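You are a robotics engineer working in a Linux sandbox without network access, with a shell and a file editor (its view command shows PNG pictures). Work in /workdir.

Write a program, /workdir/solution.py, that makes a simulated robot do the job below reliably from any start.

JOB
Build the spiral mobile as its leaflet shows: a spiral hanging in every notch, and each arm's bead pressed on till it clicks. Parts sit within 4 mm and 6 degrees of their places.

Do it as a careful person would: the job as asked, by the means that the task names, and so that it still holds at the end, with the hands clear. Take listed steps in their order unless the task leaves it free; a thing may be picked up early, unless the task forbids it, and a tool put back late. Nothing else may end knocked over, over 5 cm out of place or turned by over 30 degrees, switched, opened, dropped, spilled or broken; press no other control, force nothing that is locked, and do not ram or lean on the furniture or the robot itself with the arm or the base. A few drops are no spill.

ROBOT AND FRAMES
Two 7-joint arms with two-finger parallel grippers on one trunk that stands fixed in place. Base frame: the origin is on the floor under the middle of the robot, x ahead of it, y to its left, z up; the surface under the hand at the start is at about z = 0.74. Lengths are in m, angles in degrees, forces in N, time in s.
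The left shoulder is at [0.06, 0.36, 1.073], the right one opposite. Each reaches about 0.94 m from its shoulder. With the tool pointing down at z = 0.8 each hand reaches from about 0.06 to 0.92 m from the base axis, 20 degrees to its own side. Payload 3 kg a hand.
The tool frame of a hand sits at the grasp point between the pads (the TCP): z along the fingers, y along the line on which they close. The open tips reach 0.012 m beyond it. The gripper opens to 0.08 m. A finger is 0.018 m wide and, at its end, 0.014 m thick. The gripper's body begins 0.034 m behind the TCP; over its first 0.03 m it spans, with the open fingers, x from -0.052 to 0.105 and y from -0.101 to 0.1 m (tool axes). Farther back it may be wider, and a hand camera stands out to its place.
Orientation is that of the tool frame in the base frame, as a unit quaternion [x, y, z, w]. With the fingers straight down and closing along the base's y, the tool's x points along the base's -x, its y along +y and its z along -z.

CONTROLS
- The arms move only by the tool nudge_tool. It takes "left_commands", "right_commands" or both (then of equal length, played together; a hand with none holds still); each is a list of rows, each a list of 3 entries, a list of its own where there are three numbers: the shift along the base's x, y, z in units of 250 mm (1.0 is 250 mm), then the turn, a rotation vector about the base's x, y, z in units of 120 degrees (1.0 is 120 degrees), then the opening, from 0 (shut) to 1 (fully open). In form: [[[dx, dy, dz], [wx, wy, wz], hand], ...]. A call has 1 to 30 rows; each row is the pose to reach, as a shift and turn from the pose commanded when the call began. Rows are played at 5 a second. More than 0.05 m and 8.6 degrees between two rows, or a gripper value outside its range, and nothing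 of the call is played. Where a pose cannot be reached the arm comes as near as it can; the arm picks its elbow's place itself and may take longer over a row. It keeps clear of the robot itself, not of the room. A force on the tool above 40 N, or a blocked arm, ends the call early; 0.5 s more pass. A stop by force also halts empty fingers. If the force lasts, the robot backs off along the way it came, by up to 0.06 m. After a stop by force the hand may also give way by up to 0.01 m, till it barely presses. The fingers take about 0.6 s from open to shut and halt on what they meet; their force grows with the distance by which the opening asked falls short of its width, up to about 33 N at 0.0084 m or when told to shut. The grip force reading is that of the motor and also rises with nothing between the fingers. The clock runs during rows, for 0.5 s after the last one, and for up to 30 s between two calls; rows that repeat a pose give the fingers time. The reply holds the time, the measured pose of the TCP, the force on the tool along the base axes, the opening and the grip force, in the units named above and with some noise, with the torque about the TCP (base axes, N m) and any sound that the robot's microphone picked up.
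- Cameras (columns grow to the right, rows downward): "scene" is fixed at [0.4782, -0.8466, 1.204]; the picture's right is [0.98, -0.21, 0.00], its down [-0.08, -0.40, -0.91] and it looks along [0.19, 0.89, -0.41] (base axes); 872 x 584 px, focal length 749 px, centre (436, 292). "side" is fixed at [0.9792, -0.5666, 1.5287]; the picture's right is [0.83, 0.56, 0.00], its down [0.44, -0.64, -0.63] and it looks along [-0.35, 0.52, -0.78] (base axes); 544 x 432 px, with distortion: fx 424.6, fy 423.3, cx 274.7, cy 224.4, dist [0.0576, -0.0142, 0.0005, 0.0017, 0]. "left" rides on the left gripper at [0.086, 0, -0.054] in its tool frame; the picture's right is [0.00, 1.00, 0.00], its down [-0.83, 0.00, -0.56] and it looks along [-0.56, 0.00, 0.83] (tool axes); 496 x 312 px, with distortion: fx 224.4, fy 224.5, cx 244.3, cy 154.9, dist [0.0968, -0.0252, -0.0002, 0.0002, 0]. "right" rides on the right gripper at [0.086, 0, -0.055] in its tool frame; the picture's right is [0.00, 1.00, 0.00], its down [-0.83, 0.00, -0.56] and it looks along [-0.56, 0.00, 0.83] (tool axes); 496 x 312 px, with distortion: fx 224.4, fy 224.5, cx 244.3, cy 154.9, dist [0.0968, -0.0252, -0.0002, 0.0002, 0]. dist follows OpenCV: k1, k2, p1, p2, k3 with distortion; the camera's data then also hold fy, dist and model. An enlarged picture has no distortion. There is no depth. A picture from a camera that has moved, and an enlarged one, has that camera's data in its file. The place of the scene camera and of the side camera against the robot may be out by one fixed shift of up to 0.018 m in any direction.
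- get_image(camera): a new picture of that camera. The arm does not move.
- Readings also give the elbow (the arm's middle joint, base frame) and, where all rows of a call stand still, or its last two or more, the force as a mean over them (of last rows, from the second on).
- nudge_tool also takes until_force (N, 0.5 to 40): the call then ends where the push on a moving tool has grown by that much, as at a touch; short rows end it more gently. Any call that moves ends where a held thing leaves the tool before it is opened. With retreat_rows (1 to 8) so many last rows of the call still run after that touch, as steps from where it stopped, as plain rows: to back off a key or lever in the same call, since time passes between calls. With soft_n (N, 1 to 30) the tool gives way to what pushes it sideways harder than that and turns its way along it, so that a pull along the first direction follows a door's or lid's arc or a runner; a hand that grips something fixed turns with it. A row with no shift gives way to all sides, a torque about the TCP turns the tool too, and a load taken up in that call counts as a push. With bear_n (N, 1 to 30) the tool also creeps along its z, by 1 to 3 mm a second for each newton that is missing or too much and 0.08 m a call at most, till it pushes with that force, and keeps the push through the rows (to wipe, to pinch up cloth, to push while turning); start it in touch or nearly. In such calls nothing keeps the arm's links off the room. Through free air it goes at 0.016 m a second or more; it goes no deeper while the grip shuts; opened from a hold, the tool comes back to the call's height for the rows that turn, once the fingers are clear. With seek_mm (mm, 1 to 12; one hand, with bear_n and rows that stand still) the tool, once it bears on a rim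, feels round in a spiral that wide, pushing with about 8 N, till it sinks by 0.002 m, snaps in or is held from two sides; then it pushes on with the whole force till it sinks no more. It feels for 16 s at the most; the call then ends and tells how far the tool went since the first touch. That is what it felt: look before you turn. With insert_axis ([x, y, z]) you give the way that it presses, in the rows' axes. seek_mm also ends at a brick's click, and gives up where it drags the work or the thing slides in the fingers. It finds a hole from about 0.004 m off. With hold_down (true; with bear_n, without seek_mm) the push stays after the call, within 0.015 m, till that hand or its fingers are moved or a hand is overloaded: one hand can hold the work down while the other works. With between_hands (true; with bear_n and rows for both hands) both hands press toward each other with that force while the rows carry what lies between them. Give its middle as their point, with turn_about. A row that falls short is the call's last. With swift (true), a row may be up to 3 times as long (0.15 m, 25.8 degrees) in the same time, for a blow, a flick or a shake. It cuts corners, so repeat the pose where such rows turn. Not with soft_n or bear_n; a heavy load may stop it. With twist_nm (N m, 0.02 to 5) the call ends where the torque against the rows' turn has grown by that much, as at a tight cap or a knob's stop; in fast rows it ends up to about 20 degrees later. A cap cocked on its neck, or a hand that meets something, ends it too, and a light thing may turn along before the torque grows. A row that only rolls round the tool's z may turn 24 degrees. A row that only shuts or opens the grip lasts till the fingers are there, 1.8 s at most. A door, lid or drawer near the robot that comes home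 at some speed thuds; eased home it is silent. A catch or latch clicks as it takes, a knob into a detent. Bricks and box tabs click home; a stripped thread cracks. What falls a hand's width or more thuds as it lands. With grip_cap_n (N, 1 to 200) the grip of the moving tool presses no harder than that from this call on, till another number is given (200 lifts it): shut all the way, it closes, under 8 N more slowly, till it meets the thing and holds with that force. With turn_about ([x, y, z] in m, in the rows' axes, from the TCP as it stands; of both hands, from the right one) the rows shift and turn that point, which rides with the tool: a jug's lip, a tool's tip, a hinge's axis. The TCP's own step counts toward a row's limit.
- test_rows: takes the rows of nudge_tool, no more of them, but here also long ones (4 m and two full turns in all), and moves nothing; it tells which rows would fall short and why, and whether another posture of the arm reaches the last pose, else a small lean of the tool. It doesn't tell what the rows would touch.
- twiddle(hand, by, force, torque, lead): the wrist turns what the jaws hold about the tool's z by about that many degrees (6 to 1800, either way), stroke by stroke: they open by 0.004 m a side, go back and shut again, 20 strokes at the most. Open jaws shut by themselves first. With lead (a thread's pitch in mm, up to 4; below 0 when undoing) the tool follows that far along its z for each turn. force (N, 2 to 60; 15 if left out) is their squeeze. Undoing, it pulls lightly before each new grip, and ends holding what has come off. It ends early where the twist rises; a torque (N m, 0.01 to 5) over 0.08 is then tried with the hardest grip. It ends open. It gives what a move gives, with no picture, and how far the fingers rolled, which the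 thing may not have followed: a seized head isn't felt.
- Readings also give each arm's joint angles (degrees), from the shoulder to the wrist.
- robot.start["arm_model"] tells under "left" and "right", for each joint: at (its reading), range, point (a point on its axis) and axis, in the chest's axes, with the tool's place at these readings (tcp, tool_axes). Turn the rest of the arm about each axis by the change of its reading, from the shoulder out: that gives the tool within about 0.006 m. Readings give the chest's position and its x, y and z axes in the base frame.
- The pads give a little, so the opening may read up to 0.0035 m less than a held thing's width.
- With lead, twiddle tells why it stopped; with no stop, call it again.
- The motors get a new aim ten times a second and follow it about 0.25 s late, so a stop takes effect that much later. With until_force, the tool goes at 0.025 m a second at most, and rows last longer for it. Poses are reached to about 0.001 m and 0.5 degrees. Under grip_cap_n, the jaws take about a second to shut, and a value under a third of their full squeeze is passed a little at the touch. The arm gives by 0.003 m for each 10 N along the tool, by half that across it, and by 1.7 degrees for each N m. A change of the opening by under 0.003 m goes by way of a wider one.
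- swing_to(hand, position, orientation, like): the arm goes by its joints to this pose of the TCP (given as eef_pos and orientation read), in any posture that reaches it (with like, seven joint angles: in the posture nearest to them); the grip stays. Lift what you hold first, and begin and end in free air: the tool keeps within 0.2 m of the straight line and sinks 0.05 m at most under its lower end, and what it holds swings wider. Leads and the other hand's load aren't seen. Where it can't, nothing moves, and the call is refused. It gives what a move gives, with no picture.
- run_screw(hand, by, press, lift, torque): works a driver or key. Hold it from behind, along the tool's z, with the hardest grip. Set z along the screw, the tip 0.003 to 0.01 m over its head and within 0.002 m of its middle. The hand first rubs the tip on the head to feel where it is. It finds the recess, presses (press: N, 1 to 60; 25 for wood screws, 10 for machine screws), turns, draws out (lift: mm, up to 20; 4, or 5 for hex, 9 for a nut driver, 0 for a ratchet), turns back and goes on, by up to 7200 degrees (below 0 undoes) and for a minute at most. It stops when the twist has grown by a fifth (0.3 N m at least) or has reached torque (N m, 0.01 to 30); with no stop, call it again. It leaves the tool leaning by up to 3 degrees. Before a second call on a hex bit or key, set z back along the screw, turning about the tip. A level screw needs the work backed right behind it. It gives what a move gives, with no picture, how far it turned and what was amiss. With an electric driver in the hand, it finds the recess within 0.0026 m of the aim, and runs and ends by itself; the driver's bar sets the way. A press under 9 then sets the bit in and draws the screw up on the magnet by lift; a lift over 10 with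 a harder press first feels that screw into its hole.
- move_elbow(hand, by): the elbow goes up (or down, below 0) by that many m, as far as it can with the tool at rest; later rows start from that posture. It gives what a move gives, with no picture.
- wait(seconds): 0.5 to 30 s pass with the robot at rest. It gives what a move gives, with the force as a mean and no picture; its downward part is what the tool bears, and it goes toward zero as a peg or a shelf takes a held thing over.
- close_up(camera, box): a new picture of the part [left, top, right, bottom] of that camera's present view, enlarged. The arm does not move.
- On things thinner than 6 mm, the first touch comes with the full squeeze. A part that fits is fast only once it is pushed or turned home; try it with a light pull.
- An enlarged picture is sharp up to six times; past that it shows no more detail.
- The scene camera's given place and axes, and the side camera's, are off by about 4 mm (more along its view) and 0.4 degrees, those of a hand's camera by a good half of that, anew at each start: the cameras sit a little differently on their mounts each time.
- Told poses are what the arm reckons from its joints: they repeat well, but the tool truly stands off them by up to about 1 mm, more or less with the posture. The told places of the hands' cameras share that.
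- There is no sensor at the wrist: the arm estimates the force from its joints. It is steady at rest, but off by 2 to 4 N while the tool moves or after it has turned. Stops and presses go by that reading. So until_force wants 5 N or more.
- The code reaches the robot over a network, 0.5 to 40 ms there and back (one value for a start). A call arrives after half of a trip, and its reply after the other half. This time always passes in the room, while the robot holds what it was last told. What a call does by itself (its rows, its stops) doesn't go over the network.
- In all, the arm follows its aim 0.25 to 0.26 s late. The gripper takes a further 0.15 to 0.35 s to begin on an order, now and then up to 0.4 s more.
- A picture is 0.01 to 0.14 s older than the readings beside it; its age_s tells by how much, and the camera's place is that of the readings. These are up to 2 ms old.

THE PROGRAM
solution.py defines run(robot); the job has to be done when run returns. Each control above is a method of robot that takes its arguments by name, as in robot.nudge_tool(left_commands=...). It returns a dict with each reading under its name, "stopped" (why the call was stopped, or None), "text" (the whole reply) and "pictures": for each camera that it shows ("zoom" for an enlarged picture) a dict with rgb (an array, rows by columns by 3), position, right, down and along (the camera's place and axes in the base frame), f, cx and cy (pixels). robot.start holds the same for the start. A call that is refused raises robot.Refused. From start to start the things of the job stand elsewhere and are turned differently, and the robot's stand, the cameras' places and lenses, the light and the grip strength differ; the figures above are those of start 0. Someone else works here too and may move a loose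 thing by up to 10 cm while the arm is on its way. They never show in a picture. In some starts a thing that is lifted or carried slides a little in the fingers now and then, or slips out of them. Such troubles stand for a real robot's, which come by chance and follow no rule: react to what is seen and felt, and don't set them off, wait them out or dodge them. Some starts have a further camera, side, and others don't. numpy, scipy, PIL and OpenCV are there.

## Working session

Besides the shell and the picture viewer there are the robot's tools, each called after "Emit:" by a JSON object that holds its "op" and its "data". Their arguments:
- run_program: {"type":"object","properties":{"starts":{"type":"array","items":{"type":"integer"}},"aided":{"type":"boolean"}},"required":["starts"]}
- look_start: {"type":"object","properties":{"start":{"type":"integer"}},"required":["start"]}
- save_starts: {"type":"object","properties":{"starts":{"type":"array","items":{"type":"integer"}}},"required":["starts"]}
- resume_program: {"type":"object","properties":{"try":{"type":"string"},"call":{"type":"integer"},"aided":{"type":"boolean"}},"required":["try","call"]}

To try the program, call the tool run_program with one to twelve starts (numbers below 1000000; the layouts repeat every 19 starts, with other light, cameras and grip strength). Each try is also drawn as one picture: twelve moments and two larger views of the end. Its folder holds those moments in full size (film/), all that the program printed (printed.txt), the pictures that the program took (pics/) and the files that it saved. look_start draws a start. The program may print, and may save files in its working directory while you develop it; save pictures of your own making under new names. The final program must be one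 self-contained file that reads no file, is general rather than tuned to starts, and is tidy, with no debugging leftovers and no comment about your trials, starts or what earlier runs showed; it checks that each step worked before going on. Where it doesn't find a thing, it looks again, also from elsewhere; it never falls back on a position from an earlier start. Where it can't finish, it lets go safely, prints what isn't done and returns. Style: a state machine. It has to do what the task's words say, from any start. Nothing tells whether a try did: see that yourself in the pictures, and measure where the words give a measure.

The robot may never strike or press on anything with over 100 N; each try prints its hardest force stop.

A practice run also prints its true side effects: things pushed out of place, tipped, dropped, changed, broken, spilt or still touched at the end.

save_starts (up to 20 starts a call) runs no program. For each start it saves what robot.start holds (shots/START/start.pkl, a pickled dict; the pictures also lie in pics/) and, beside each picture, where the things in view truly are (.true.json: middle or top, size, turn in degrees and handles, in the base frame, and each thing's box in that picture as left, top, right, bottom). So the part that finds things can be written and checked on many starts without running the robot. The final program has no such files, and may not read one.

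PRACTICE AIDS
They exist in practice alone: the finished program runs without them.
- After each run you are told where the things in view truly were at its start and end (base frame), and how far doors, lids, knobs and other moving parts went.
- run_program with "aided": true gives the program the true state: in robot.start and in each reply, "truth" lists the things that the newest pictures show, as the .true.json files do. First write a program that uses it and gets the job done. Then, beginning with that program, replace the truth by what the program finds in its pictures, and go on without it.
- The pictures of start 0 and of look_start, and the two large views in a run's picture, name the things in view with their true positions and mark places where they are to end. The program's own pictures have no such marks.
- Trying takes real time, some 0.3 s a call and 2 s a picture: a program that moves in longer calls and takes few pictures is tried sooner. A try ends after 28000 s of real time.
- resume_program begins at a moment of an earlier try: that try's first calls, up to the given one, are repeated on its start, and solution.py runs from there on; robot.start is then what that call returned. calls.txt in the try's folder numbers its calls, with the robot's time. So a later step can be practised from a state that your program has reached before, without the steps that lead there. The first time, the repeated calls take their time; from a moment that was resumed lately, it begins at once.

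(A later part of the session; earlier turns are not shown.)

```bash
cd /workdir && cat src/b_fit.py src/c_shapes.py; cat dev/tail.py dev/sum.sh dev/dev.sh dev/fits.py dev/ed.py
```

```text
# ---------------------------------------------------------------- pictures and outline fitting

# A tint is one or two weightings of red, green and blue that rise from outside a part to inside it.
DARK = -np.ones(3) / 3
WARM = np.array([1.0, 0.0, -1.0])
DARK_WOOD = DARK + 0.5 * WARM
LIGHT_WOOD = np.r_[WARM, -0.3, 0.8, 0.0]


class View:
    """An undistorted picture with the pose of its camera (x right, y down, z ahead)."""

    def __init__(self, picture, mount=Pose(), white=np.ones(3), tool=None, opening=None):
        told = Pose(picture["position"], np.array([picture[k] for k in ("right", "down", "along")]).T)
        self.pose = told * mount
        self.f, self.centre = picture["f"], np.array([picture["cx"], picture["cy"]])
        self.rgb = (picture["rgb"] / white).astype(np.float32)
        self.smooth = cv2.GaussianBlur(self.rgb, (0, 0), 1.0)
        self.size = np.array(self.rgb.shape[1::-1])
        self.tool, self.covered = tool, np.zeros(self.rgb.shape[:2], np.uint8)
        self.screens = np.zeros((0, 4))
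        if opening is not None:
            for side in (1, -1):
                for finger in FINGER_BLOCKS:
                    pixels = np.clip(self.project(tool((finger + Y * opening / 2) * [1, side, 1])), -9000, 9000)
                    cv2.fillConvexPoly(self.covered, cv2.convexHull(pixels.astype(np.int32)), 1)

    def project(self, points):
        q = (points - self.pose.p) @ self.pose.R
        return self.centre + self.f * q[..., :2] / np.maximum(q[..., 2:], 1e-3)

    def on_level(self, pixels, height):
        """Where the rays of these pixels meet the level plane at that height."""
        q = (np.asarray(pixels, float) - self.centre) / self.f
        ray = np.concatenate([q, np.ones_like(q[..., :1])], -1) @ self.pose.R.T
        return self.pose.p + ray * (height - self.pose.p[2]) / np.minimum(ray[..., 2:], -1e-3)

    def sample(self, pixels, image=None):
        pixels = pixels.astype(np.float32)
        return cv2.remap(self.smooth if image is None else image, pixels[..., 0], pixels[..., 1],
                         cv2.INTER_LINEAR, borderMode=cv2.BORDER_REPLICATE)

    def shows(self, points, margin=4):
        """Which points lie in the picture and not behind the camera's own fingers."""
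        pixels = self.project(points)
        inside = np.all((pixels > margin) & (pixels < self.size - 1 - margin), -1)
        at = np.clip(pixels, 0, self.size - 1).astype(int)
        return inside & (self.covered[at[..., 1], at[..., 0]] == 0)


def screened(points, eye, screens):
    """Which points have one of these balls (rows of place and radius) between them and the eye."""
    rays, centres = np.atleast_2d(points) - eye, screens[:, :3] - eye
    along = unit(rays) @ centres.T
    aside = np.sum(centres ** 2, 1) - along ** 2
    return np.any((along > 0) & (along < np.linalg.norm(rays, axis=1)[:, None]) & (aside < screens[:, 3] ** 2), 1)


def corners(xs, ys, zs):
    return np.array([[x, y, z] for x in xs for y in ys for z in zs], float)


FINGER_BLOCKS = (corners((-0.0095, 0.0095), (0.0, 0.0145), (-0.010, 0.0125)),
                 np.vstack([corners((-0.010, 0.010), (0.007, 0.0155), (-0.008,)),
                            corners((-0.013, 0.013), (0.007, 0.028), (-0.036,))]))


def edge(points, along, inward, tint, seen=True):
    """Outline points as rows: place, direction, way to the inside, what marks the inside, whether seen."""
    rows = np.empty((len(points), 16))
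    rows[:, :3], rows[:, 3:6], rows[:, 6:9], rows[:, 9:15], rows[:, 15] = points, along, inward, np.resize(tint, 6), seen
    return rows


def spaced(a, b, count):
    return np.asarray(a, float) + np.outer((np.arange(count) + 0.5) / count, np.subtract(b, a))


def line_edge(a, b, inward, tint, count, seen=True):
    return edge(spaced(a, b, count), unit(np.subtract(b, a)), inward, tint, seen)


def circle(centre, u, v, radius, angles):
    """Points of a circle in the plane of u and v, with their tangents and outward directions."""
    c, s = np.cos(np.radians(angles))[:, None], np.sin(np.radians(angles))[:, None]
    return centre + radius * (c * u + s * v), c * v - s * u, c * u + s * v


def tube_edge(points, along, radius, eye, tint):
    side = unit(np.cross(along, points - eye))
    return np.vstack([edge(points + s * radius * side, along, -s * side, tint) for s in (1, -1)])


def box_edge(half, eye, tint, rounded, pitch=0.004, trim=0.003):
    """The silhouette of a box about the origin, whose edges along x, y and z are rounded by these radii."""
    rows = []
    for k in range(3):
        i, j = (k + 1) % 3, (k + 2) % 3
        for a in (1, -1):
            for b in (1, -1):
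                mid, end = np.zeros(3), np.eye(3)[k] * (half[k] - trim)
                mid[i], mid[j] = a * (half[i] - rounded[k]), b * (half[j] - rounded[k])
                out = unit(np.cross(end, eye - mid))
                out *= np.sign(out @ mid)
                seen = (a * eye[i] > half[i]) != (b * eye[j] > half[j])
                mid += out * rounded[k]
                rows.append(line_edge(mid - end, mid + end, -out, tint, max(8, int(2 * half[k] / pitch)), seen))
    return np.vstack(rows)


def placed(outline, pose, pivot):
    """Turns the outline of a part in its own frame into one that rides on a six-number step of the pivot."""
    riding = pivot.inverse() * pose

    def moved(x, view):
        at = pivot.stepped(x) * riding
        rows = outline(at.inverse()(view.pose.p))
        rows[:, :3], rows[:, 3:6], rows[:, 6:9] = at(rows[:, :3]), rows[:, 3:6] @ at.R.T, rows[:, 6:9] @ at.R.T
        return rows
    return moved


def probe(outline, x, sigma, view, hidden):
    """Pixels and inward normals of the seen outline, and how each unknown moves it along them."""
    rows = outline(x, view)
    keep = (rows[:, 15] > 0) & view.shows(rows[:, :3])
    keep &= ~screened(rows[:, :3], view.pose.p, view.screens if hidden is None else np.vstack([view.screens, hidden]))
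    rows = rows[keep]
    pixels = view.project(rows[:, :3])
    along = unit(view.project(rows[:, :3] + 1e-4 * rows[:, 3:6]) - pixels)
    normal = along[:, ::-1] * [1, -1]
    normal *= np.sign(np.sum(normal * (view.project(rows[:, :3] + 1e-4 * rows[:, 6:9]) - pixels), 1))[:, None]
    slope = np.zeros((len(rows), len(x)))
    for k in np.flatnonzero(sigma):
        nudged = view.project(outline(x + np.eye(len(x))[k] * sigma[k] * 0.01, view)[keep, :3])
        slope[:, k] = np.sum((nudged - pixels) * normal, 1) * 100
    return pixels, normal, rows[:, 9:15].reshape(-1, 2, 3), slope


def edge_profiles(view, pixels, normal, tint, width):
    """How strongly the inside's tint sets in at each step along the normals."""
    steps = np.arange(-width - 1, width + 2)[None, :, None]
    along = normal[:, None, ::-1] * [1, -1]
    colour = sum(view.sample(pixels[:, None] + steps * normal[:, None] + k * along) for k in (-1.5, 0, 1.5)) / 3
    rise = (colour[:, 2:] - colour[:, :-2]) @ tint.transpose(0, 2, 1)
    return rise.max(2) / (colour.mean((1, 2))[:, None] + 10)


def coarse_step(strength, slope, offset, reach, random):
    """The step of the unknowns that lays most outline points on edges, by annealed sampling."""
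    score = np.maximum(strength, 0)
    score = score / (score + 0.06)
    width, rows = score.shape[1] // 2, np.arange(len(score))
    typical = np.median(np.linalg.norm(slope, axis=1))
    elite, spread = np.zeros((1, slope.shape[1])), 1.3 * reach
    while True:
        blur = max(1.0, 0.22 * spread * typical)
        soft = ndimage.gaussian_filter1d(ndimage.maximum_filter1d(score, 2 * int(blur) + 1, axis=1), blur, axis=1)
        tries = elite[random.integers(len(elite), size=1500)] + spread * random.standard_normal((1500, slope.shape[1]))
        tries = np.vstack([tries, elite])
        at = np.clip(np.rint(tries @ slope.T).astype(int) + width, 0, 2 * width)
        merit = soft[rows, at].mean(1) - 0.004 * np.sum((tries + offset) ** 2, 1)
        elite = tries[np.argsort(-merit)[:25]]
        if spread * typical < 1.0:
            return elite[0]
        spread *= 0.55


def fit(outline, sigma, views, hidden=None, search=(1.0, 0.25)):
    """Lays an outline on the edges in the views. Gives the unknowns and the share of points that found an edge."""
    sigma = np.asarray(sigma, float)
    z, support, random = np.zeros(len(sigma)), 0.0, np.random.default_rng(0)
    for reach in (*search, 0, 0, 0):
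        probes = [(v, probe(outline, z * sigma, sigma, v, hidden)) for v in views]
        probes = [(v, p) for v, p in probes if len(p[0])]
        if sum(len(p[0]) for _, p in probes) < 12:
            return z * sigma, 0.0
        slope = np.vstack([p[3] for _, p in probes])
        width = int(np.clip(3 * reach * np.linalg.norm(slope, axis=1).max(), 4, 120))
        strength = np.vstack([edge_profiles(v, *p[:3], width) for v, p in probes])
        if reach:
            z += coarse_step(strength, slope, z, reach, random) * (sigma > 0)
            continue
        rows = np.arange(len(slope))
        peak = np.argmax((strength * np.exp(-np.arange(-width, width + 1) ** 2 / 32))[:, 1:-1], 1) + 1
        before, top, after = (strength[rows, peak + k] for k in (-1, 0, 1))
        gap = peak - width + np.clip(0.5 * (before - after) / np.minimum(before - 2 * top + after, -1e-6), -1, 1)
        trust = np.clip(top / 0.05, 0, 1) ** 2 * (top >= np.maximum(before, after))
        step = np.zeros(len(z))
        for _ in range(6):
            weight = trust / (1 + (gap - slope @ step) ** 2) ** 2 / 4
            step = np.linalg.solve(slope.T * weight @ slope + np.eye(len(z)), slope.T @ (weight * gap) - z)
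        z += step
        support = float(np.mean((trust > 0.3) & (np.abs(gap - slope @ step) < 1.5)))
    return z * sigma, support


def fit_pose(outline, guess, shift, angle, views, hidden=None, pivot=None):
    """The pose of a part, from a guess that is good to these shifts (m) and angles in its own or the pivot's axes."""
    pivot = pivot or guess
    sigma = np.r_[np.broadcast_to(shift, 3), np.broadcast_to(angle, 3)]
    x, support = fit(placed(outline, guess, pivot), sigma, views, hidden)
    return pivot.stepped(x) * pivot.inverse() * guess, support


# ---------------------------------------------------------------- outlines of the parts
# Each takes the camera's place in the part's own frame. The frames:
#   foot: at the socket's mouth, z up            post: in the middle, z along it
#   hub: in the middle, z up                     arm: at the pin's tip, x to the blunt end
#   spiral: in the ring, x away from the coil    bead: in the middle, z away from its hole
#   leaflet: middle of its lower edge, x into the card's back, y along that edge

TINTS = {"orange": (0.9, -0.25, -0.65), "yellow": (0.55, 0.45, -1.0), "green": (-0.5, 1.0, -0.5),
         "blue": (-0.9, -0.1, 1.0), "purple": (0.3, -1.0, 0.7)}
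CARD_HALF, CARD_HIGH, CARD_UP = 0.21, 0.315, np.array([0.5, 0.0, 0.866])
PAD_LINES = np.array([[[8.83, 9.79, -4.3], [8.73, 9.84, 7.2], [0, -1, 0]],
                      [[8.30, 8.40, -5.3], [-7.50, 8.37, -5.38], [0, -1, 0]],
                      [[-8.58, 1.50, -5.05], [-8.65, 7.50, -5.18], [1, 0, 0]],
                      [[7.44, 1.50, 11.27], [7.58, 8.00, 11.36], [-1, 0, -1]],
                      [[-8.97, 0.36, -4.3], [-8.97, 0.29, 0.7], [0, 1, 0]]]) / 1000


def pad_outline(x, view):
    """The edges of the dark finger pads, as a camera sees them that sits off its told place by x."""
    at = view.pose * Pose().stepped(x).inverse() * view.pose.inverse() * view.tool
    rows = []
    for mirror in ([1, 1, 1], [1, -1, 1]):
        for a, b, inward in PAD_LINES:
            rows.append(line_edge(at((a + Y * 0.04) * mirror), at((b + Y * 0.04) * mirror),
                                  at.R @ unit(inward * mirror), DARK, 14))
    return np.vstack(rows)


def socket_outline(eye):
    half = SOCKET / 2
    sides = [(heading(a), heading(a + 90)) for a in (0, 90, 180, 270)]
    return np.vstack([line_edge(half * (d - 0.8 * t), half * (d + 0.8 * t), -d, DARK, 12) for d, t in sides])


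def post_outline(eye):
    return box_edge(POST / 2, eye, DARK_WOOD, (0.001, 0.001, 0.0005), 0.005, 0.002)


def standing_post_outline(eye):
    rows = post_outline(eye)
    rows[rows[:, 2] < SOCKET_DEPTH + 0.002 - POST[2] / 2, 15] = False
    return rows


def hub_outline(eye, bores=range(4)):
    """The hub's silhouette and the mouths of these empty bores."""
    rows = [box_edge(HUB / 2, eye, LIGHT_WOOD, (0.001, 0.001, 0.003))]
    for face in (heading(90 * k) for k in bores):
        points, along, out = circle(face * HUB[0] / 2 + Z * BORE_UP, np.cross(Z, face), Z, BORE_R, np.arange(0, 360, 10))
        rows.append(edge(points, along, -out, DARK - 0.5 * WARM, unit(eye - face * HUB[0] / 2) @ face > 0.4))
    return np.vstack(rows)


def arm_outline(eye, upto=ARM_LEN):
    """The sides of an arm's wood, the borders of its dark notches and its end at the pin."""
    up = unit(eye * [0, 1, 1])
    side = np.cross(X, up)
    borders = [n + s * NOTCH_W / 2 for n in NOTCH.values() for s in (-1, 1)]
    rows = []
    for a, b, count in zip([PIN_LEN - 0.001] + borders[1::2], borders[::2] + [upto], (8, 12, 12)):
        rows.append(tube_edge(spaced(X * (a + 0.002), X * (b - 0.002), count), X, ARM_R, eye, LIGHT_WOOD))
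    for x, into in zip(borders, (X, -X, X, -X)):
        points, along, _ = circle(X * x, up, side, NOTCH_R, np.linspace(-45, 45, 9))
        shoulder = circle(X * x - into * 0.002, up, side, ARM_R, np.linspace(-35, 35, 9))[0]
        grazing = into @ unit(X * x - eye) > 0.89
        rows.append(edge(shoulder if grazing else points, along, into, DARK))
    for first in (35, -65):
        points, along, _ = circle(X * PIN_LEN, up * np.sign(eye[0] - PIN_LEN), side, ARM_R, first + np.linspace(0, 30, 4))
        rows.append(edge(points, along, X, LIGHT_WOOD))
    return np.vstack(rows)


def ring_outline(eye):
    points, along, _ = circle(np.zeros(3), X, Y, RING_R, np.arange(-150, 151, 7.5))
    return tube_edge(points, along, RING_TUBE, eye, LIGHT_WOOD)


def bead_outline(eye, colour):
    far = norm(eye)
    u = unit(np.cross(eye, [0.3, 0.5, 0.1]))
    points, along, out = circle(eye * (BEAD_R / far) ** 2, u, unit(np.cross(eye, u)),
                                BEAD_R * np.sqrt(1 - (BEAD_R / far) ** 2), np.arange(0, 360, 7.5))
    return edge(points, along, -out, TINTS[colour], points[:, 2] > -BEAD_LIES + 0.001)


def leaflet_outline(eye):
    """The lines of the leaflet's printed grid."""
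    rows = [line_edge(Y * y + CARD_UP * 0.012, Y * y + CARD_UP * 0.19, Y, DARK, 20) for y in (-0.201, -0.067, 0.067, 0.201)]
    rows += [line_edge(CARD_UP * up - Y * 0.2, CARD_UP * up + Y * 0.2, CARD_UP, DARK, 30) for up in (0.011, 0.098, 0.186)]
    return np.vstack(rows)




# ======================= dev logging (not part of the final program)
import time as _time, traceback as _tb, sys as _sys, os as _os, pickle as _pk
np.set_printoptions(precision=4, suppress=True, linewidth=220)
_D = dict(n=0, pic=0, truth=[], t0=_time.time(), link=None)
def log(*a):
    with open('log.txt', 'a') as f: _print(*a, file=f)
_print = print
def print(*a): _print(*a); log('!!', *a)
def _where():
    return '<'.join([f.name for f in _tb.extract_stack()[:-2] if f.name not in ('call','play','run','<module>','wrapped','__exit__','_call','_fit_pose','<listcomp>','<genexpr>') and 'solution' in f.filename][::-1][:4])
_call0 = Link.call
def _call(self, control, **k):
    _D['link'] = self
    r = _call0(self, control, **k); _D['n'] += 1
    if r.get('truth'): _D['truth'] = r['truth']
    if control not in ('close_up', 'get_image'):
        h = k.get('hand') or ('left' if 'left_commands' in k else 'right')
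        extra = [l for l in r['text'].split('\n') if l and not l.startswith(('left_','right_','time','chest','left joints','right joints','stops so','stopped in'))]
        log(f"[{_D['n']}] t={r['time']:.0f} {control[:5]} {h[0]} {_where()} p={r[h+'_eef_pos']} F={r[h+'_force']} o={r[h+'_opening']} q={[round(a) for a in r[h+'_joint angles']]} {(r['stopped'] or '')[:90]} {[e[:150] for e in extra] or ''}")
    return r
Link.call = _call
def _draw(view, rows):
    im = (np.clip(view.rgb / np.percentile(view.rgb, 99.5), 0, 1) ** 0.7 * 255).astype('u1')[..., ::-1].copy()
    for r, col in rows:
        for u in view.project(r[:, :3]): cv2.circle(im, tuple(int(a) for a in np.clip(u, -99, 2000) * 16), 13, col, -1, cv2.LINE_AA, 4)
    return im
_fit0 = fit_pose
def _fit_pose(outline, guess, shift, angle, views, hidden=None, pivot=None):
    pose, support = _fit0(outline, guess, shift, angle, views, hidden, pivot)
    w = _where()
    if 'find_' not in w.split('<')[0]:
        _D['pic'] += 1; ims = []
        for v in views:
            r = placed(outline, pose, pose)(np.zeros(6), v)
            keep = (r[:, 15] > 0) & v.shows(r[:, :3]) & ~screened(r[:, :3], v.pose.p, v.screens if hidden is None else np.vstack([v.screens, hidden]))
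            ims.append(_draw(v, [(r[keep], (0, 255, 0))])[:312, :496])
        im = np.hstack([cv2.copyMakeBorder(i, 0, 312 - i.shape[0], 0, 496 - i.shape[1], 0) for i in ims])
        t = f"{_D['pic']} {w.split('<')[0]} {support:.2f}"
        cv2.putText(im, t, (3, 13), 0, 0.5, (0, 0, 0), 3); cv2.putText(im, t, (3, 13), 0, 0.5, (0, 255, 255), 1)
        cv2.imwrite(f"f{_D['pic']:03d}.jpg", im, [1, 88])
        d = (pivot or guess).inverse(); a, b = d * guess, d * pose
        near = sorted(_D['truth'], key=lambda t: min(norm(np.array(t['centre']) - pose(o)) for o in ((0,0,0),(0.06,0,0),(-0.0565,0,0),(0,0,-.015))))[:1]
        tr = ''
        for t in near:
            k = t['name'].split()[-1]; mid = pose({'arm': (0.0605,0,0), 'spiral': (-0.0565,0,0), 'foot': (0,0,-.015)}.get(k, (0,0,0)))
            tr = f"| true {k} err={np.round((mid - t['centre']) * 1000, 1)} yaw={t['yaw']} tilt={t['tilt']}"
        log(f"   fit {_D['pic']} {w} sup={support:.2f} p={pose.p} yaw={pose.yaw:.1f} d={np.round((b.p - a.p) * 1000, 1)} r={np.round(turn_of(b.R @ a.R.T), 1)} {tr}")
        if _os.environ.get('KEEP') or KEEP: _pk.dump(dict(views=[dict(rgb=v.rgb.astype('f2'), p=v.pose.p, R=v.pose.R, f=v.f, c=v.centre, covered=v.covered, screens=v.screens) for v in views], guess=(guess.p, guess.R), pose=(pose.p, pose.R), pivot=pivot and (pivot.p, pivot.R), hidden=hidden, shift=shift, angle=angle, where=w, truth=_D['truth']), open(f"k{_D['pic']:03d}.pkl", 'wb'))
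    return pose, support
fit_pose = _fit_pose
KEEP = False
def _wrap(cls, name):
    f = getattr(cls, name)
    def wrapped(self, *a, **k):
        log(f"== {name} {[getattr(x, 'name', x) for x in a if not callable(x) and not isinstance(x, list)]} real={_time.time() - _D['t0']:.0f}")
        try: r = f(self, *a, **k)
        except Trouble as e:
            log('   trouble in', name, e); raise
        if name == 'survey':
            log('   place', self.place, 'foot', self.mobile.foot.p, self.mobile.foot.yaw, 'leaflet', self.world.leaflet and self.world.leaflet.pose.p)
            for t in self.world.things: log('     ', t.name, t.middle, round(t.pose.yaw), round(t.merit, 2))
            for h in self.hands: log('   mount', h.mount.p * 1000, turn_of(h.mount.R), h.white)
            _pk.dump(dict(things=[(t.kind, t.pose.p, t.pose.R, t.colour, t.merit) for t in self.world.things], foot=(self.mobile.foot.p, self.mobile.foot.R), leaflet=self.world.leaflet and (self.world.leaflet.pose.p, self.world.leaflet.pose.R), bare=self.world.floor.bare, place=self.place), open('world.pkl', 'wb'))
        if name == 'ring_on':
            log('   ring off', r and round(r[1] * 1000, 1)); SIDE_VIEW and _side(self, a[0](X * 0.05), f"ring {a[2]} {r and round(r[1] * 1000, 1)}")
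        if name == 'press_bead' and SIDE_VIEW: _side(self, self.mobile.arm(a[0])(X * 0.03), 'bead')
        if name == STOP_AFTER: raise SystemExit
        return r
    setattr(cls, name, wrapped)
STOP_AFTER = None; SIDE_VIEW = False
def _side(self, p, text):
    link = self.left.link; c = link.robot.start['pictures']['scene']; v = View(c); u = v.project(np.array(p)); w, h = v.size / 12
    im = link.call('close_up', camera='scene', box=[float(x) for x in (u[0] - w, u[1] - h, u[0] + w, u[1] + h)])['pictures']['zoom']['rgb'][..., ::-1].copy()
    cv2.putText(im, text, (3, 25), 0, 0.9, (0, 0, 255), 2); cv2.imwrite(f"side{_D['pic']:03d}.jpg", im)
for _n in ('survey', 'clear', 'set_post', 'set_hub', 'fit_arm', 'hang_inner', 'hang_outer', 'press_bead', 'finish', 'turn_to', 'relay', 'take', 'put_back', 'ring_on', 'let_go'): _wrap(Builder, _n)
_run0 = run
def run(robot):
    try: _run0(robot)
    except SystemExit: pass
    except Exception: log(_tb.format_exc()); _print(_tb.format_exc()[-600:])
    log('end real', round(_time.time() - _D['t0']), 'calls', _D['n'], 'cpu', round(_time.process_time()))
#!/bin/bash
# sum.sh RUN : short digest of each start's log
for d in /workdir/runs/$1_start*; do echo "--- $(basename $d) $(grep 'end real' $d/log.txt) | $(grep ' place' $d/log.txt | head -1| cut -c1-70)"; grep "^!!\|Traceback\|Error" $d/log.txt | cut -c1-150 | uniq -c; echo "    rings: $(grep 'ring off' $d/log.txt | awk '{printf "%s ",$3}') relays: $(grep -c '== relay' $d/log.txt) seeks: $(grep -c ' seek<' $d/log.txt)"; done
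#!/bin/bash
# dev.sh [python line appended]
cd /workdir; cat src/*.py dev/tail.py > solution.py; for l in "$@"; do echo "$l" >> solution.py; done; python3 -m py_compile solution.py; python3 -m pyflakes solution.py 2>/dev/null | head
import sys,glob,cv2,numpy as np
run=glob.glob(f'/workdir/runs/{sys.argv[1]}*')[0]; ims=[]
for n in sys.argv[2:]:
    im=cv2.imread(f'{run}/f{int(n):03d}.jpg'); ims+=[im[:,i:i+496] for i in range(0,im.shape[1],496)]
while len(ims)%3: ims.append(ims[0]*0)
cv2.imwrite('/tmp/m.png',np.vstack([np.hstack(ims[i:i+3]) for i in range(0,len(ims),3)]))
def sub(f,a,b,n=1):
    p='/workdir/'+(f if '/' in f else 'src/'+f); s=open(p).read()
    assert a in s,(f,a[:70])
    open(p,'w').write(s.replace(a,b) if n==0 else s.replace(a,b,n))
def between(f,a,b,new):
    p='/workdir/'+(f if '/' in f else 'src/'+f); s=open(p).read(); i=s.index(a); j=s.index(b,i) if b else len(s)
    open(p,'w').write(s[:i]+new+s[j:])
```

```bash
cd /workdir && cat src/d_find.py; cat dev/maps.py dev/lib.py dev/simplan.py; ls runs | tail -12; nproc; free -g | head -2
```

```text
# ---------------------------------------------------------------- finding things in a picture

HUES = {"orange": (10, 38, 0.85), "yellow": (45, 70, 0.75), "green": (90, 150, 0.3),
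        "blue": (-170, -130, 0.55), "purple": (-110, -55, 0.35)}


class Thing:
    def __init__(self, kind, pose, colour=None, merit=1.0):
        self.kind, self.pose, self.colour, self.merit = kind, pose, colour, merit

    def at(self, pose):
        return Thing(self.kind, pose, self.colour, self.merit)

    def outline(self, eye):
        if self.kind == "bead":
            return bead_outline(eye, self.colour)
        return {"post": post_outline, "hub": hub_outline, "arm": arm_outline, "spiral": ring_outline}[self.kind](eye)

    @property
    def name(self):
        return f"{self.colour} {self.kind}" if self.colour else self.kind

    @property
    def middle(self):
        return self.pose(X * {"arm": ARM_LEN / 2, "spiral": -0.0565}.get(self.kind, 0.0))


def table_colour(view):
    """The commonest near-grey colour of the table under the camera."""
    grid = corners(np.arange(0.45, 0.8, 0.005), view.pose.p[1] * 0.6 + np.arange(-0.2, 0.2, 0.005), (TABLE,))
    colours = view.sample(view.project(grid[view.shows(grid)])[None])[0] + 1
    chroma, centre = np.log(colours / colours.mean(1, keepdims=True)), np.zeros(3)
    for width in (0.25, 0.15, 0.08, 0.05, 0.03):
        distance = np.linalg.norm(chroma - centre, axis=1)
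        near = distance <= max(width, np.percentile(distance, 10))
        centre = np.median(chroma[near], 0)
    return np.exp(centre) * np.percentile(colours[near].mean(1), 60)


class Classes:
    """Masks of the parts' colours in a view whose table is balanced to a grey of 128."""

    def __init__(self, view):
        self.view = view
        rgb = cv2.GaussianBlur(view.rgb, (0, 0), 0.7) + 2
        r, g, b = np.log(rgb).transpose(2, 0, 1)
        a, c = r - (g + b) / 2, 0.866 * (g - b)
        hue, self.chroma, self.value = np.degrees(np.arctan2(c, a)), np.hypot(a, c), rgb.max(2) / 128
        self.open = view.covered == 0
        self.colour = {name: (hue > lo) & (hue < hi) & (self.chroma > least) & self.open
                       for name, (lo, hi, least) in HUES.items()}
        wood = (hue > 15) & (hue < 52) & (self.chroma > 0.22) & (self.chroma < 0.85) & self.open
        lighter = (hue - 35) / 8 + (self.value - 0.78) / 0.15
        self.light, self.dark = wood & (lighter > 0), wood & (lighter <= 0)
        self.grey = (self.chroma < 0.2) & self.open
        self.rim = cv2.dilate(np.pad(~self.open[1:-1, 1:-1], 1, constant_values=True).astype(np.uint8), np.ones((3, 3))) > 0

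    def share(self, mask, points):
        """The share of the seen ones among these points that lie in the mask."""
        seen = points[self.view.shows(points, 1)]
        at = np.rint(self.view.project(seen)).astype(int)
        return float(mask[at[:, 1], at[:, 0]].mean()) if len(seen) else 0.0

    def blobs(self, mask, height, close=0, thin=0):
        """Each whole patch of the mask, laid on the level plane: middle, long direction, length, width, area."""
        mask = mask.astype(np.uint8)
        for size, operation in ((close, cv2.MORPH_CLOSE), (thin, cv2.MORPH_OPEN)):
            if size:
                mask = cv2.morphologyEx(mask, operation, cv2.getStructuringElement(cv2.MORPH_ELLIPSE, (size, size)))
        labels = cv2.connectedComponents(mask)[1]
        for k, box in enumerate(ndimage.find_objects(labels), 1):
            rows, columns = np.nonzero(labels[box] == k)
            pixels = np.c_[columns + box[1].start, rows + box[0].start]
            if len(pixels) < 10 or self.rim[pixels[:, 1], pixels[:, 0]].any():
                continue
            points = self.view.on_level(pixels, height)
            cell = np.abs(np.cross(self.view.on_level(pixels + [1, 0], height) - points,
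                                   self.view.on_level(pixels + [0, 1], height) - points)[:, 2])
            middle = np.average(points, 0, cell)
            spread, axes = np.linalg.eigh(np.cov((points - middle)[:, :2].T, aweights=cell))
            width, length = np.sqrt(12 * np.maximum(spread, 0))
            if norm(middle - self.view.pose.p) < 0.7:
                yield middle, np.r_[axes[:, 1], 0], length, width, cell.sum()


def around(centre, radius, count=24):
    return circle(centre, X, Y, radius, np.arange(count) * 360 / count)[0]


def find_feet(classes):
    view, top = classes.view, TABLE + FOOT_H
    size = int(view.f * 0.04 / (view.pose.p[2] - top)) | 1
    level = cv2.morphologyEx(classes.value, cv2.MORPH_CLOSE, np.ones((size, size)))
    for middle, _, length, width, _ in classes.blobs((classes.value < 0.66 * level) & classes.grey, top):
        if 0.011 < width and length < 0.028 and classes.share(classes.grey, around(middle, 0.045)) > 0.9:
            fits = [fit_pose(socket_outline, flat(middle, yaw), (0.002, 0.002, 0), (0, 0, 12), [view]) for yaw in (0, 45)]
            pose, support = max(fits, key=lambda found: found[1])
            greys = [view.sample(view.project(around(pose.p, r, 48))[None]).mean(2)[0] for r in (0.025, 0.04, 0.058)]
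            low, high = np.percentile(greys, (8, 92))
            if support > 0.7 and low > 0.72 * high and high < 135:
                yield Thing("foot", pose, merit=support)


def lying(middle, along):
    """The pose of a lying post."""
    return Pose(middle, np.c_[Z, np.cross(along, Z), along])


def find_posts(classes):
    for middle, along, length, width, area in classes.blobs(classes.dark, TABLE + POST[0] / 2, 3, 3):
        if 0.155 < length < 0.22 and 0.012 < width < 0.042 and area > 0.8 * length * width:
            pose, support = fit_pose(post_outline, lying(middle, along), (0, 0.003, 0.004), (2, 0, 0), [classes.view])
            if support > 0.5:
                yield Thing("post", pose, merit=support)


def find_standing_posts(classes):
    eye, top = classes.view.pose.p, TABLE + FOOT_H
    for middle, along, length, _, _ in classes.blobs(classes.dark, top, 3, 3):
        base = middle - along * np.sign(along @ (middle - eye)) * length / 2
        for yaw in (0, 30, 60) if length > 0.03 else ():
            guess = flat(base + Z * (POST[2] / 2 - SOCKET_DEPTH), yaw)
            pose, support = fit_pose(standing_post_outline, guess, (0.008, 0.008, 0), (1, 1, 10), [classes.view])
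            if support > 0.7:
                yield Thing("post", pose, merit=support)


def find_hubs(classes, height=TABLE + HUB[2] / 2):
    size = int(classes.view.f * 0.016 / (classes.view.pose.p[2] - height)) | 1
    sides = cv2.dilate(classes.light.astype(np.uint8), np.ones((size, size))) > 0
    for middle, _, length, width, area in classes.blobs(classes.light, height + 0.01, 3, size):
        if 0.04 < width and length < 0.125 and area > 0.8 * length * width:
            fits = [fit_pose(hub_outline, flat([*middle[:2], height], yaw), (0.007, 0.007, 0), (0, 0, 10), [classes.view])
                    for yaw in (0, 30, 60)]
            pose, support = max(fits, key=lambda found: found[1])
            if support > 0.5 and classes.share(classes.light, around(pose(Z * HUB[2] / 2), 0.02)) > 0.85:
                yield Thing("hub", pose, merit=support)


def find_arms(classes, height=TABLE + ARM_LIES):
    view, found = classes.view, []
    offsets = np.arange(0.001, ARM_LEN + 0.012, 0.002)
    wood = (offsets > PIN_LEN) & (offsets < ARM_LEN)
    notch = np.min([np.abs(offsets - n) for n in NOTCH.values()], 0) < NOTCH_W / 2
    pattern = np.where(notch, -2.0, np.where(wood, 1.0, -1.0))
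    for middle, along, length, width, _ in classes.blobs(classes.light, height):
        if not (0.022 < length < 0.13 and width < 0.016 and length > 2.2 * width):
            continue
        if any(norm(np.cross(middle - arm.pose.p, arm.pose.R[:, 0])) < 0.008 and norm(middle - arm.middle) < 0.07 for arm in found):
            continue
        guesses = [flat(middle - heading(yaw) * back, yaw) for back in np.arange(0.01, 0.112, 0.002)
                   for yaw in azimuth_of(along) + np.array([-4, 0, 4, 176, 180, 184])]
        points = np.array([guess(np.outer(offsets, X)) for guess in guesses])
        match = view.sample(view.project(points), classes.light.astype(np.float32)) @ pattern / np.sum(pattern > 0)
        if match.max() > 0.55 and view.shows(points[np.argmax(match)]).all():
            guess = guesses[np.argmax(match)]
            pose, support = fit_pose(arm_outline, guess, (0.002, 0.002, 0), (0, 0, 2), [view], None, guess * Pose(X * 0.06))
            on_table = classes.share(classes.grey, pose(corners(np.arange(0.015, 0.09, 0.005), (-0.012, 0.012), (0,)))) > 0.6
            if support > 0.6 and on_table == (height < TABLE + ARM_LIES):
                found.append(Thing("arm", pose, merit=support * match.max()))
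    return found


def find_fallen_arms(classes):
    return find_arms(classes, TABLE + ARM_R)


def find_spirals(classes):
    for colour, mask in classes.colour.items():
        for middle, along, length, width, area in classes.blobs(mask, TABLE + COIL_R, 3):
            if not (0.085 < length < 0.145 and 0.018 < width < 0.05 and area > 0.7 * length * width):
                continue
            found = []
            for end in (along, -along):
                guess = flat(middle + end * 0.077, azimuth_of(end))
                pose, support = fit_pose(ring_outline, guess, (0.004, 0.003, 0), 0, [classes.view])
                pose = flat(pose.p, azimuth_of(pose.p - middle))
                cord = classes.share(mask, spaced(pose(-X * 0.016), pose(-X * 0.026), 8))
                if support > 0.45 and classes.share(classes.light, around(pose.p, RING_R)) > 0.25:
                    found.append(Thing("spiral", pose, colour, support * (1 + cord) / 2))
            if found:
                yield max(found, key=lambda thing: thing.merit)


def find_beads(classes):
    for colour in COLOURS:
        for middle, _, length, width, _ in classes.blobs(classes.colour[colour], TABLE + BEAD_LIES, 3):
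            if 0.011 < width < 0.025 and length < 0.036 and classes.share(classes.grey, around(middle, 0.022)) > 0.6:
                pose, support = fit_pose(lambda eye: bead_outline(eye, colour), Pose(middle), (0.002, 0.002, 0), 0, [classes.view])
                if support > 0.4:
                    yield Thing("bead", pose, colour, support)


def find_leaflets(classes):
    """The leaflet, by its printed row of beads and then by its grid."""
    row = CARD_UP * 0.0893
    dots = {colour: [b[0] for b in classes.blobs(classes.colour[colour], TABLE + row[2]) if b[2] < 0.035]
            for colour in ("purple", "blue", "green")}
    for purple in dots["purple"]:
        for green in dots["green"]:
            if abs(norm(purple - green) - 0.081) < 0.007 and any(norm(b - (purple + 2 * green) / 3) < 0.006 for b in dots["blue"]):
                guess = flat(purple, azimuth_of(purple - green) - 90) * Pose(-row - Y * 0.1603)
                pose, support = fit_pose(leaflet_outline, guess, (0.003, 0.003, 0), (0, 0, 2), [classes.view])
                if support > 0.2:
                    yield Thing("leaflet", pose, merit=support)


FINDERS = (find_posts, find_hubs, find_arms, find_fallen_arms, find_spirals, find_beads)


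def behind_leaflet(leaflet, point, eye):
    """Whether the leaflet stands between the eye and the point."""
    a, b = leaflet.pose.inverse()([eye, point])
    normal = np.cross(CARD_UP, Y)
    if (a @ normal) * (b @ normal) > 0:
        return False
    hit = a + (b - a) * (a @ normal) / ((a - b) @ normal)
    return abs(hit[1]) < CARD_HALF + 0.005 and hit @ CARD_UP < CARD_HIGH


def mapimg(things,edge=None,text='',extra=(),sc=330):
    im=np.full((int(.72*sc),int(1.1*sc),3),235,'u1'); px=lambda p:(int((.58-p[1])*sc),int((1.08-p[0])*sc))
    C={'orange':(0,120,255),'yellow':(0,210,230),'green':(0,160,0),'blue':(220,80,0),'purple':(160,0,130)}
    for x in np.arange(.4,1.05,.1): cv2.line(im,px((x,.6)),px((x,-.6)),(215,215,215),1)
    for y in np.arange(-.5,.55,.1): cv2.line(im,px((.3,y)),px((1.1,y)),(215,215,215) if abs(y)>.01 else (170,170,170),1)
    for sg in(1,-1): cv2.circle(im,px((.06,.36*sg)),int(.775*sc),(150,150,255),1)
    if edge: cv2.line(im,px((edge,.6)),px((edge,-.6)),(0,0,0),1)
    for t in things:
        P=t.pose
        if t.kind=='foot': cv2.circle(im,px(P.p),int(.07*sc),(120,120,120),-1)
        if t.kind=='post': cv2.line(im,px(P(Z*.089)),px(P(-Z*.089)),(30,50,90),int(.018*sc))
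        if t.kind=='hub': cv2.fillConvexPoly(im,np.array([px(P(.0396*heading(a))) for a in(45,135,225,315)]),(110,170,210))
        if t.kind=='arm': cv2.line(im,px(P.p),px(P(X*.121)),(60,110,160),2)
        if t.kind=='spiral': cv2.line(im,px(P(-X*.04)),px(P(-X*.12)),C[t.colour],int(.028*sc)); cv2.circle(im,px(P.p),int(.015*sc),(60,110,160),1)
        if t.kind=='bead': cv2.circle(im,px(P.p),int(.012*sc),C[t.colour],-1)
        if t.kind=='leaflet': cv2.polylines(im,[np.array([px(P(q)) for q in((0,.21,0),(0,-.21,0),(.15,-.21,0),(.15,.21,0))])],True,(0,0,0),1)
    for p,r,col in extra: cv2.circle(im,px(p),int(r*sc),col,1)
    cv2.putText(im,text,(3,14),0,.5,(0,0,0),1); im[:,-1]=0; im[-1]=0
    return im
def layout(s):
    L=pickle.load(open('/workdir/dev/layouts.pkl','rb'))[s]
    return [Thing(k,Pose(p,R),c) for k,p,R,c in L['things']],L['edge']
import glob,pickle,sys,os,json
_src=''.join(open(f).read() for f in sorted(glob.glob('/workdir/src/*.py')))
open('/tmp/all_src.py','w').write(_src)
exec(compile(_src,'/tmp/all_src.py','exec'))
np.set_printoptions(precision=4,suppress=True,linewidth=200)
def draw(view,rows=None,scale=1,gamma=0.7,text=None,mask=False):
    im=np.clip(view.rgb/np.percentile(view.rgb,99.5),0,1)**gamma*255
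    im=im.astype('u1')[...,::-1].copy()
    if mask:
        cs,_=cv2.findContours(view.finger_mask(),cv2.RETR_LIST,cv2.CHAIN_APPROX_NONE); cv2.drawContours(im,cs,-1,(255,255,0),1)
    im=cv2.resize(im,None,fx=scale,fy=scale,interpolation=cv2.INTER_CUBIC if scale>=1 else cv2.INTER_AREA)
    if rows is not None:
        for r,col in zip(rows if isinstance(rows,list) else [rows],((0,255,0),(0,0,255),(255,0,0),(255,0,255))):
            if r.shape[1]>3: r=r[(r[:,15]>0)]
            r=r[view.shows(r[:,:3])]
            for u in view.project(r[:,:3]): cv2.circle(im,tuple(int(a) for a in ((u+0.5)*scale-0.5)*16),14,col,-1,cv2.LINE_AA,4)
    if text: cv2.putText(im,text,(3,13),0,0.45,(0,0,0),3); cv2.putText(im,text,(3,13),0,0.45,(0,255,255),1)
    return im
def sheet(ims,cols,path='/tmp/m.png'):
    h=max(i.shape[0] for i in ims); w=max(i.shape[1] for i in ims); out=[]
    for i in ims:
        c=np.zeros((h,w,3),'u1'); c[:i.shape[0],:i.shape[1]]=i; out.append(c)
    while len(out)%cols: out.append(np.zeros((h,w,3),'u1'))
    cv2.imwrite(path,np.vstack([np.hstack(out[i:i+cols]) for i in range(0,len(out),cols)]))
exec(open('/workdir/dev/lib.py').read()); exec(open('/workdir/dev/maps.py').read())
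import time
st=pickle.load(open('/workdir/shots/0/start.pkl','rb'))
chains={h:Chain(st['arm_model'][h],Pose(st['chest position'],np.array(st['chest axes']).T)) for h in HANDS}
if __name__=='__main__':
    L,R=chains['left'],chains['right']
    for P in ([.58,-.15],[.58,.1],[.68,-.15],[.68,.05],[.75,-.1]):
        for t in(75,90,100):
            t0=time.time(); a=Pose([P[0]-.19,P[1],.9],lean(0,t,True)); b=Pose([P[0]-.06,P[1],.875],a.R); q=L.posture(a,b)
            print(P,t,q if q is None else (q.round(0),L.solve(b,q).round(0),L.forward(q)[1][3:5].round(2).tolist()),round(time.time()-t0,2))
    for P in ([.58,.06],[.66,.14],[.82,-.03]):
        for az in(-45,-20,0,25,50,75):
            a=Pose([*P,.88],lean(az,55)); q=R.posture(a,a.shifted(-Z*.045),Pose([.66,-.08,.835],a.R)); print(P,az,q if q is None else q.round(0))
    for p,az,t,ah in(([.6,-.2,.76],0,35,True),([.8,-.1,.76],0,35,True),([.5,.15,.76],20,0,True),([.8,-.3,.76],0,0,False)):
        C=L if p[1]>0 else R; print(p,C.posture(Pose(p,lean(az,t,ah))))
015_start3
016_start3
017_start1
017_start13
017_start3
017_start8
019_start9
020_start9
021_start0
021_start3
021_start6
021_start7
2
               total        used        free      shared  buff/cache   available
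Mem:               3           0           3           0           0           3
```

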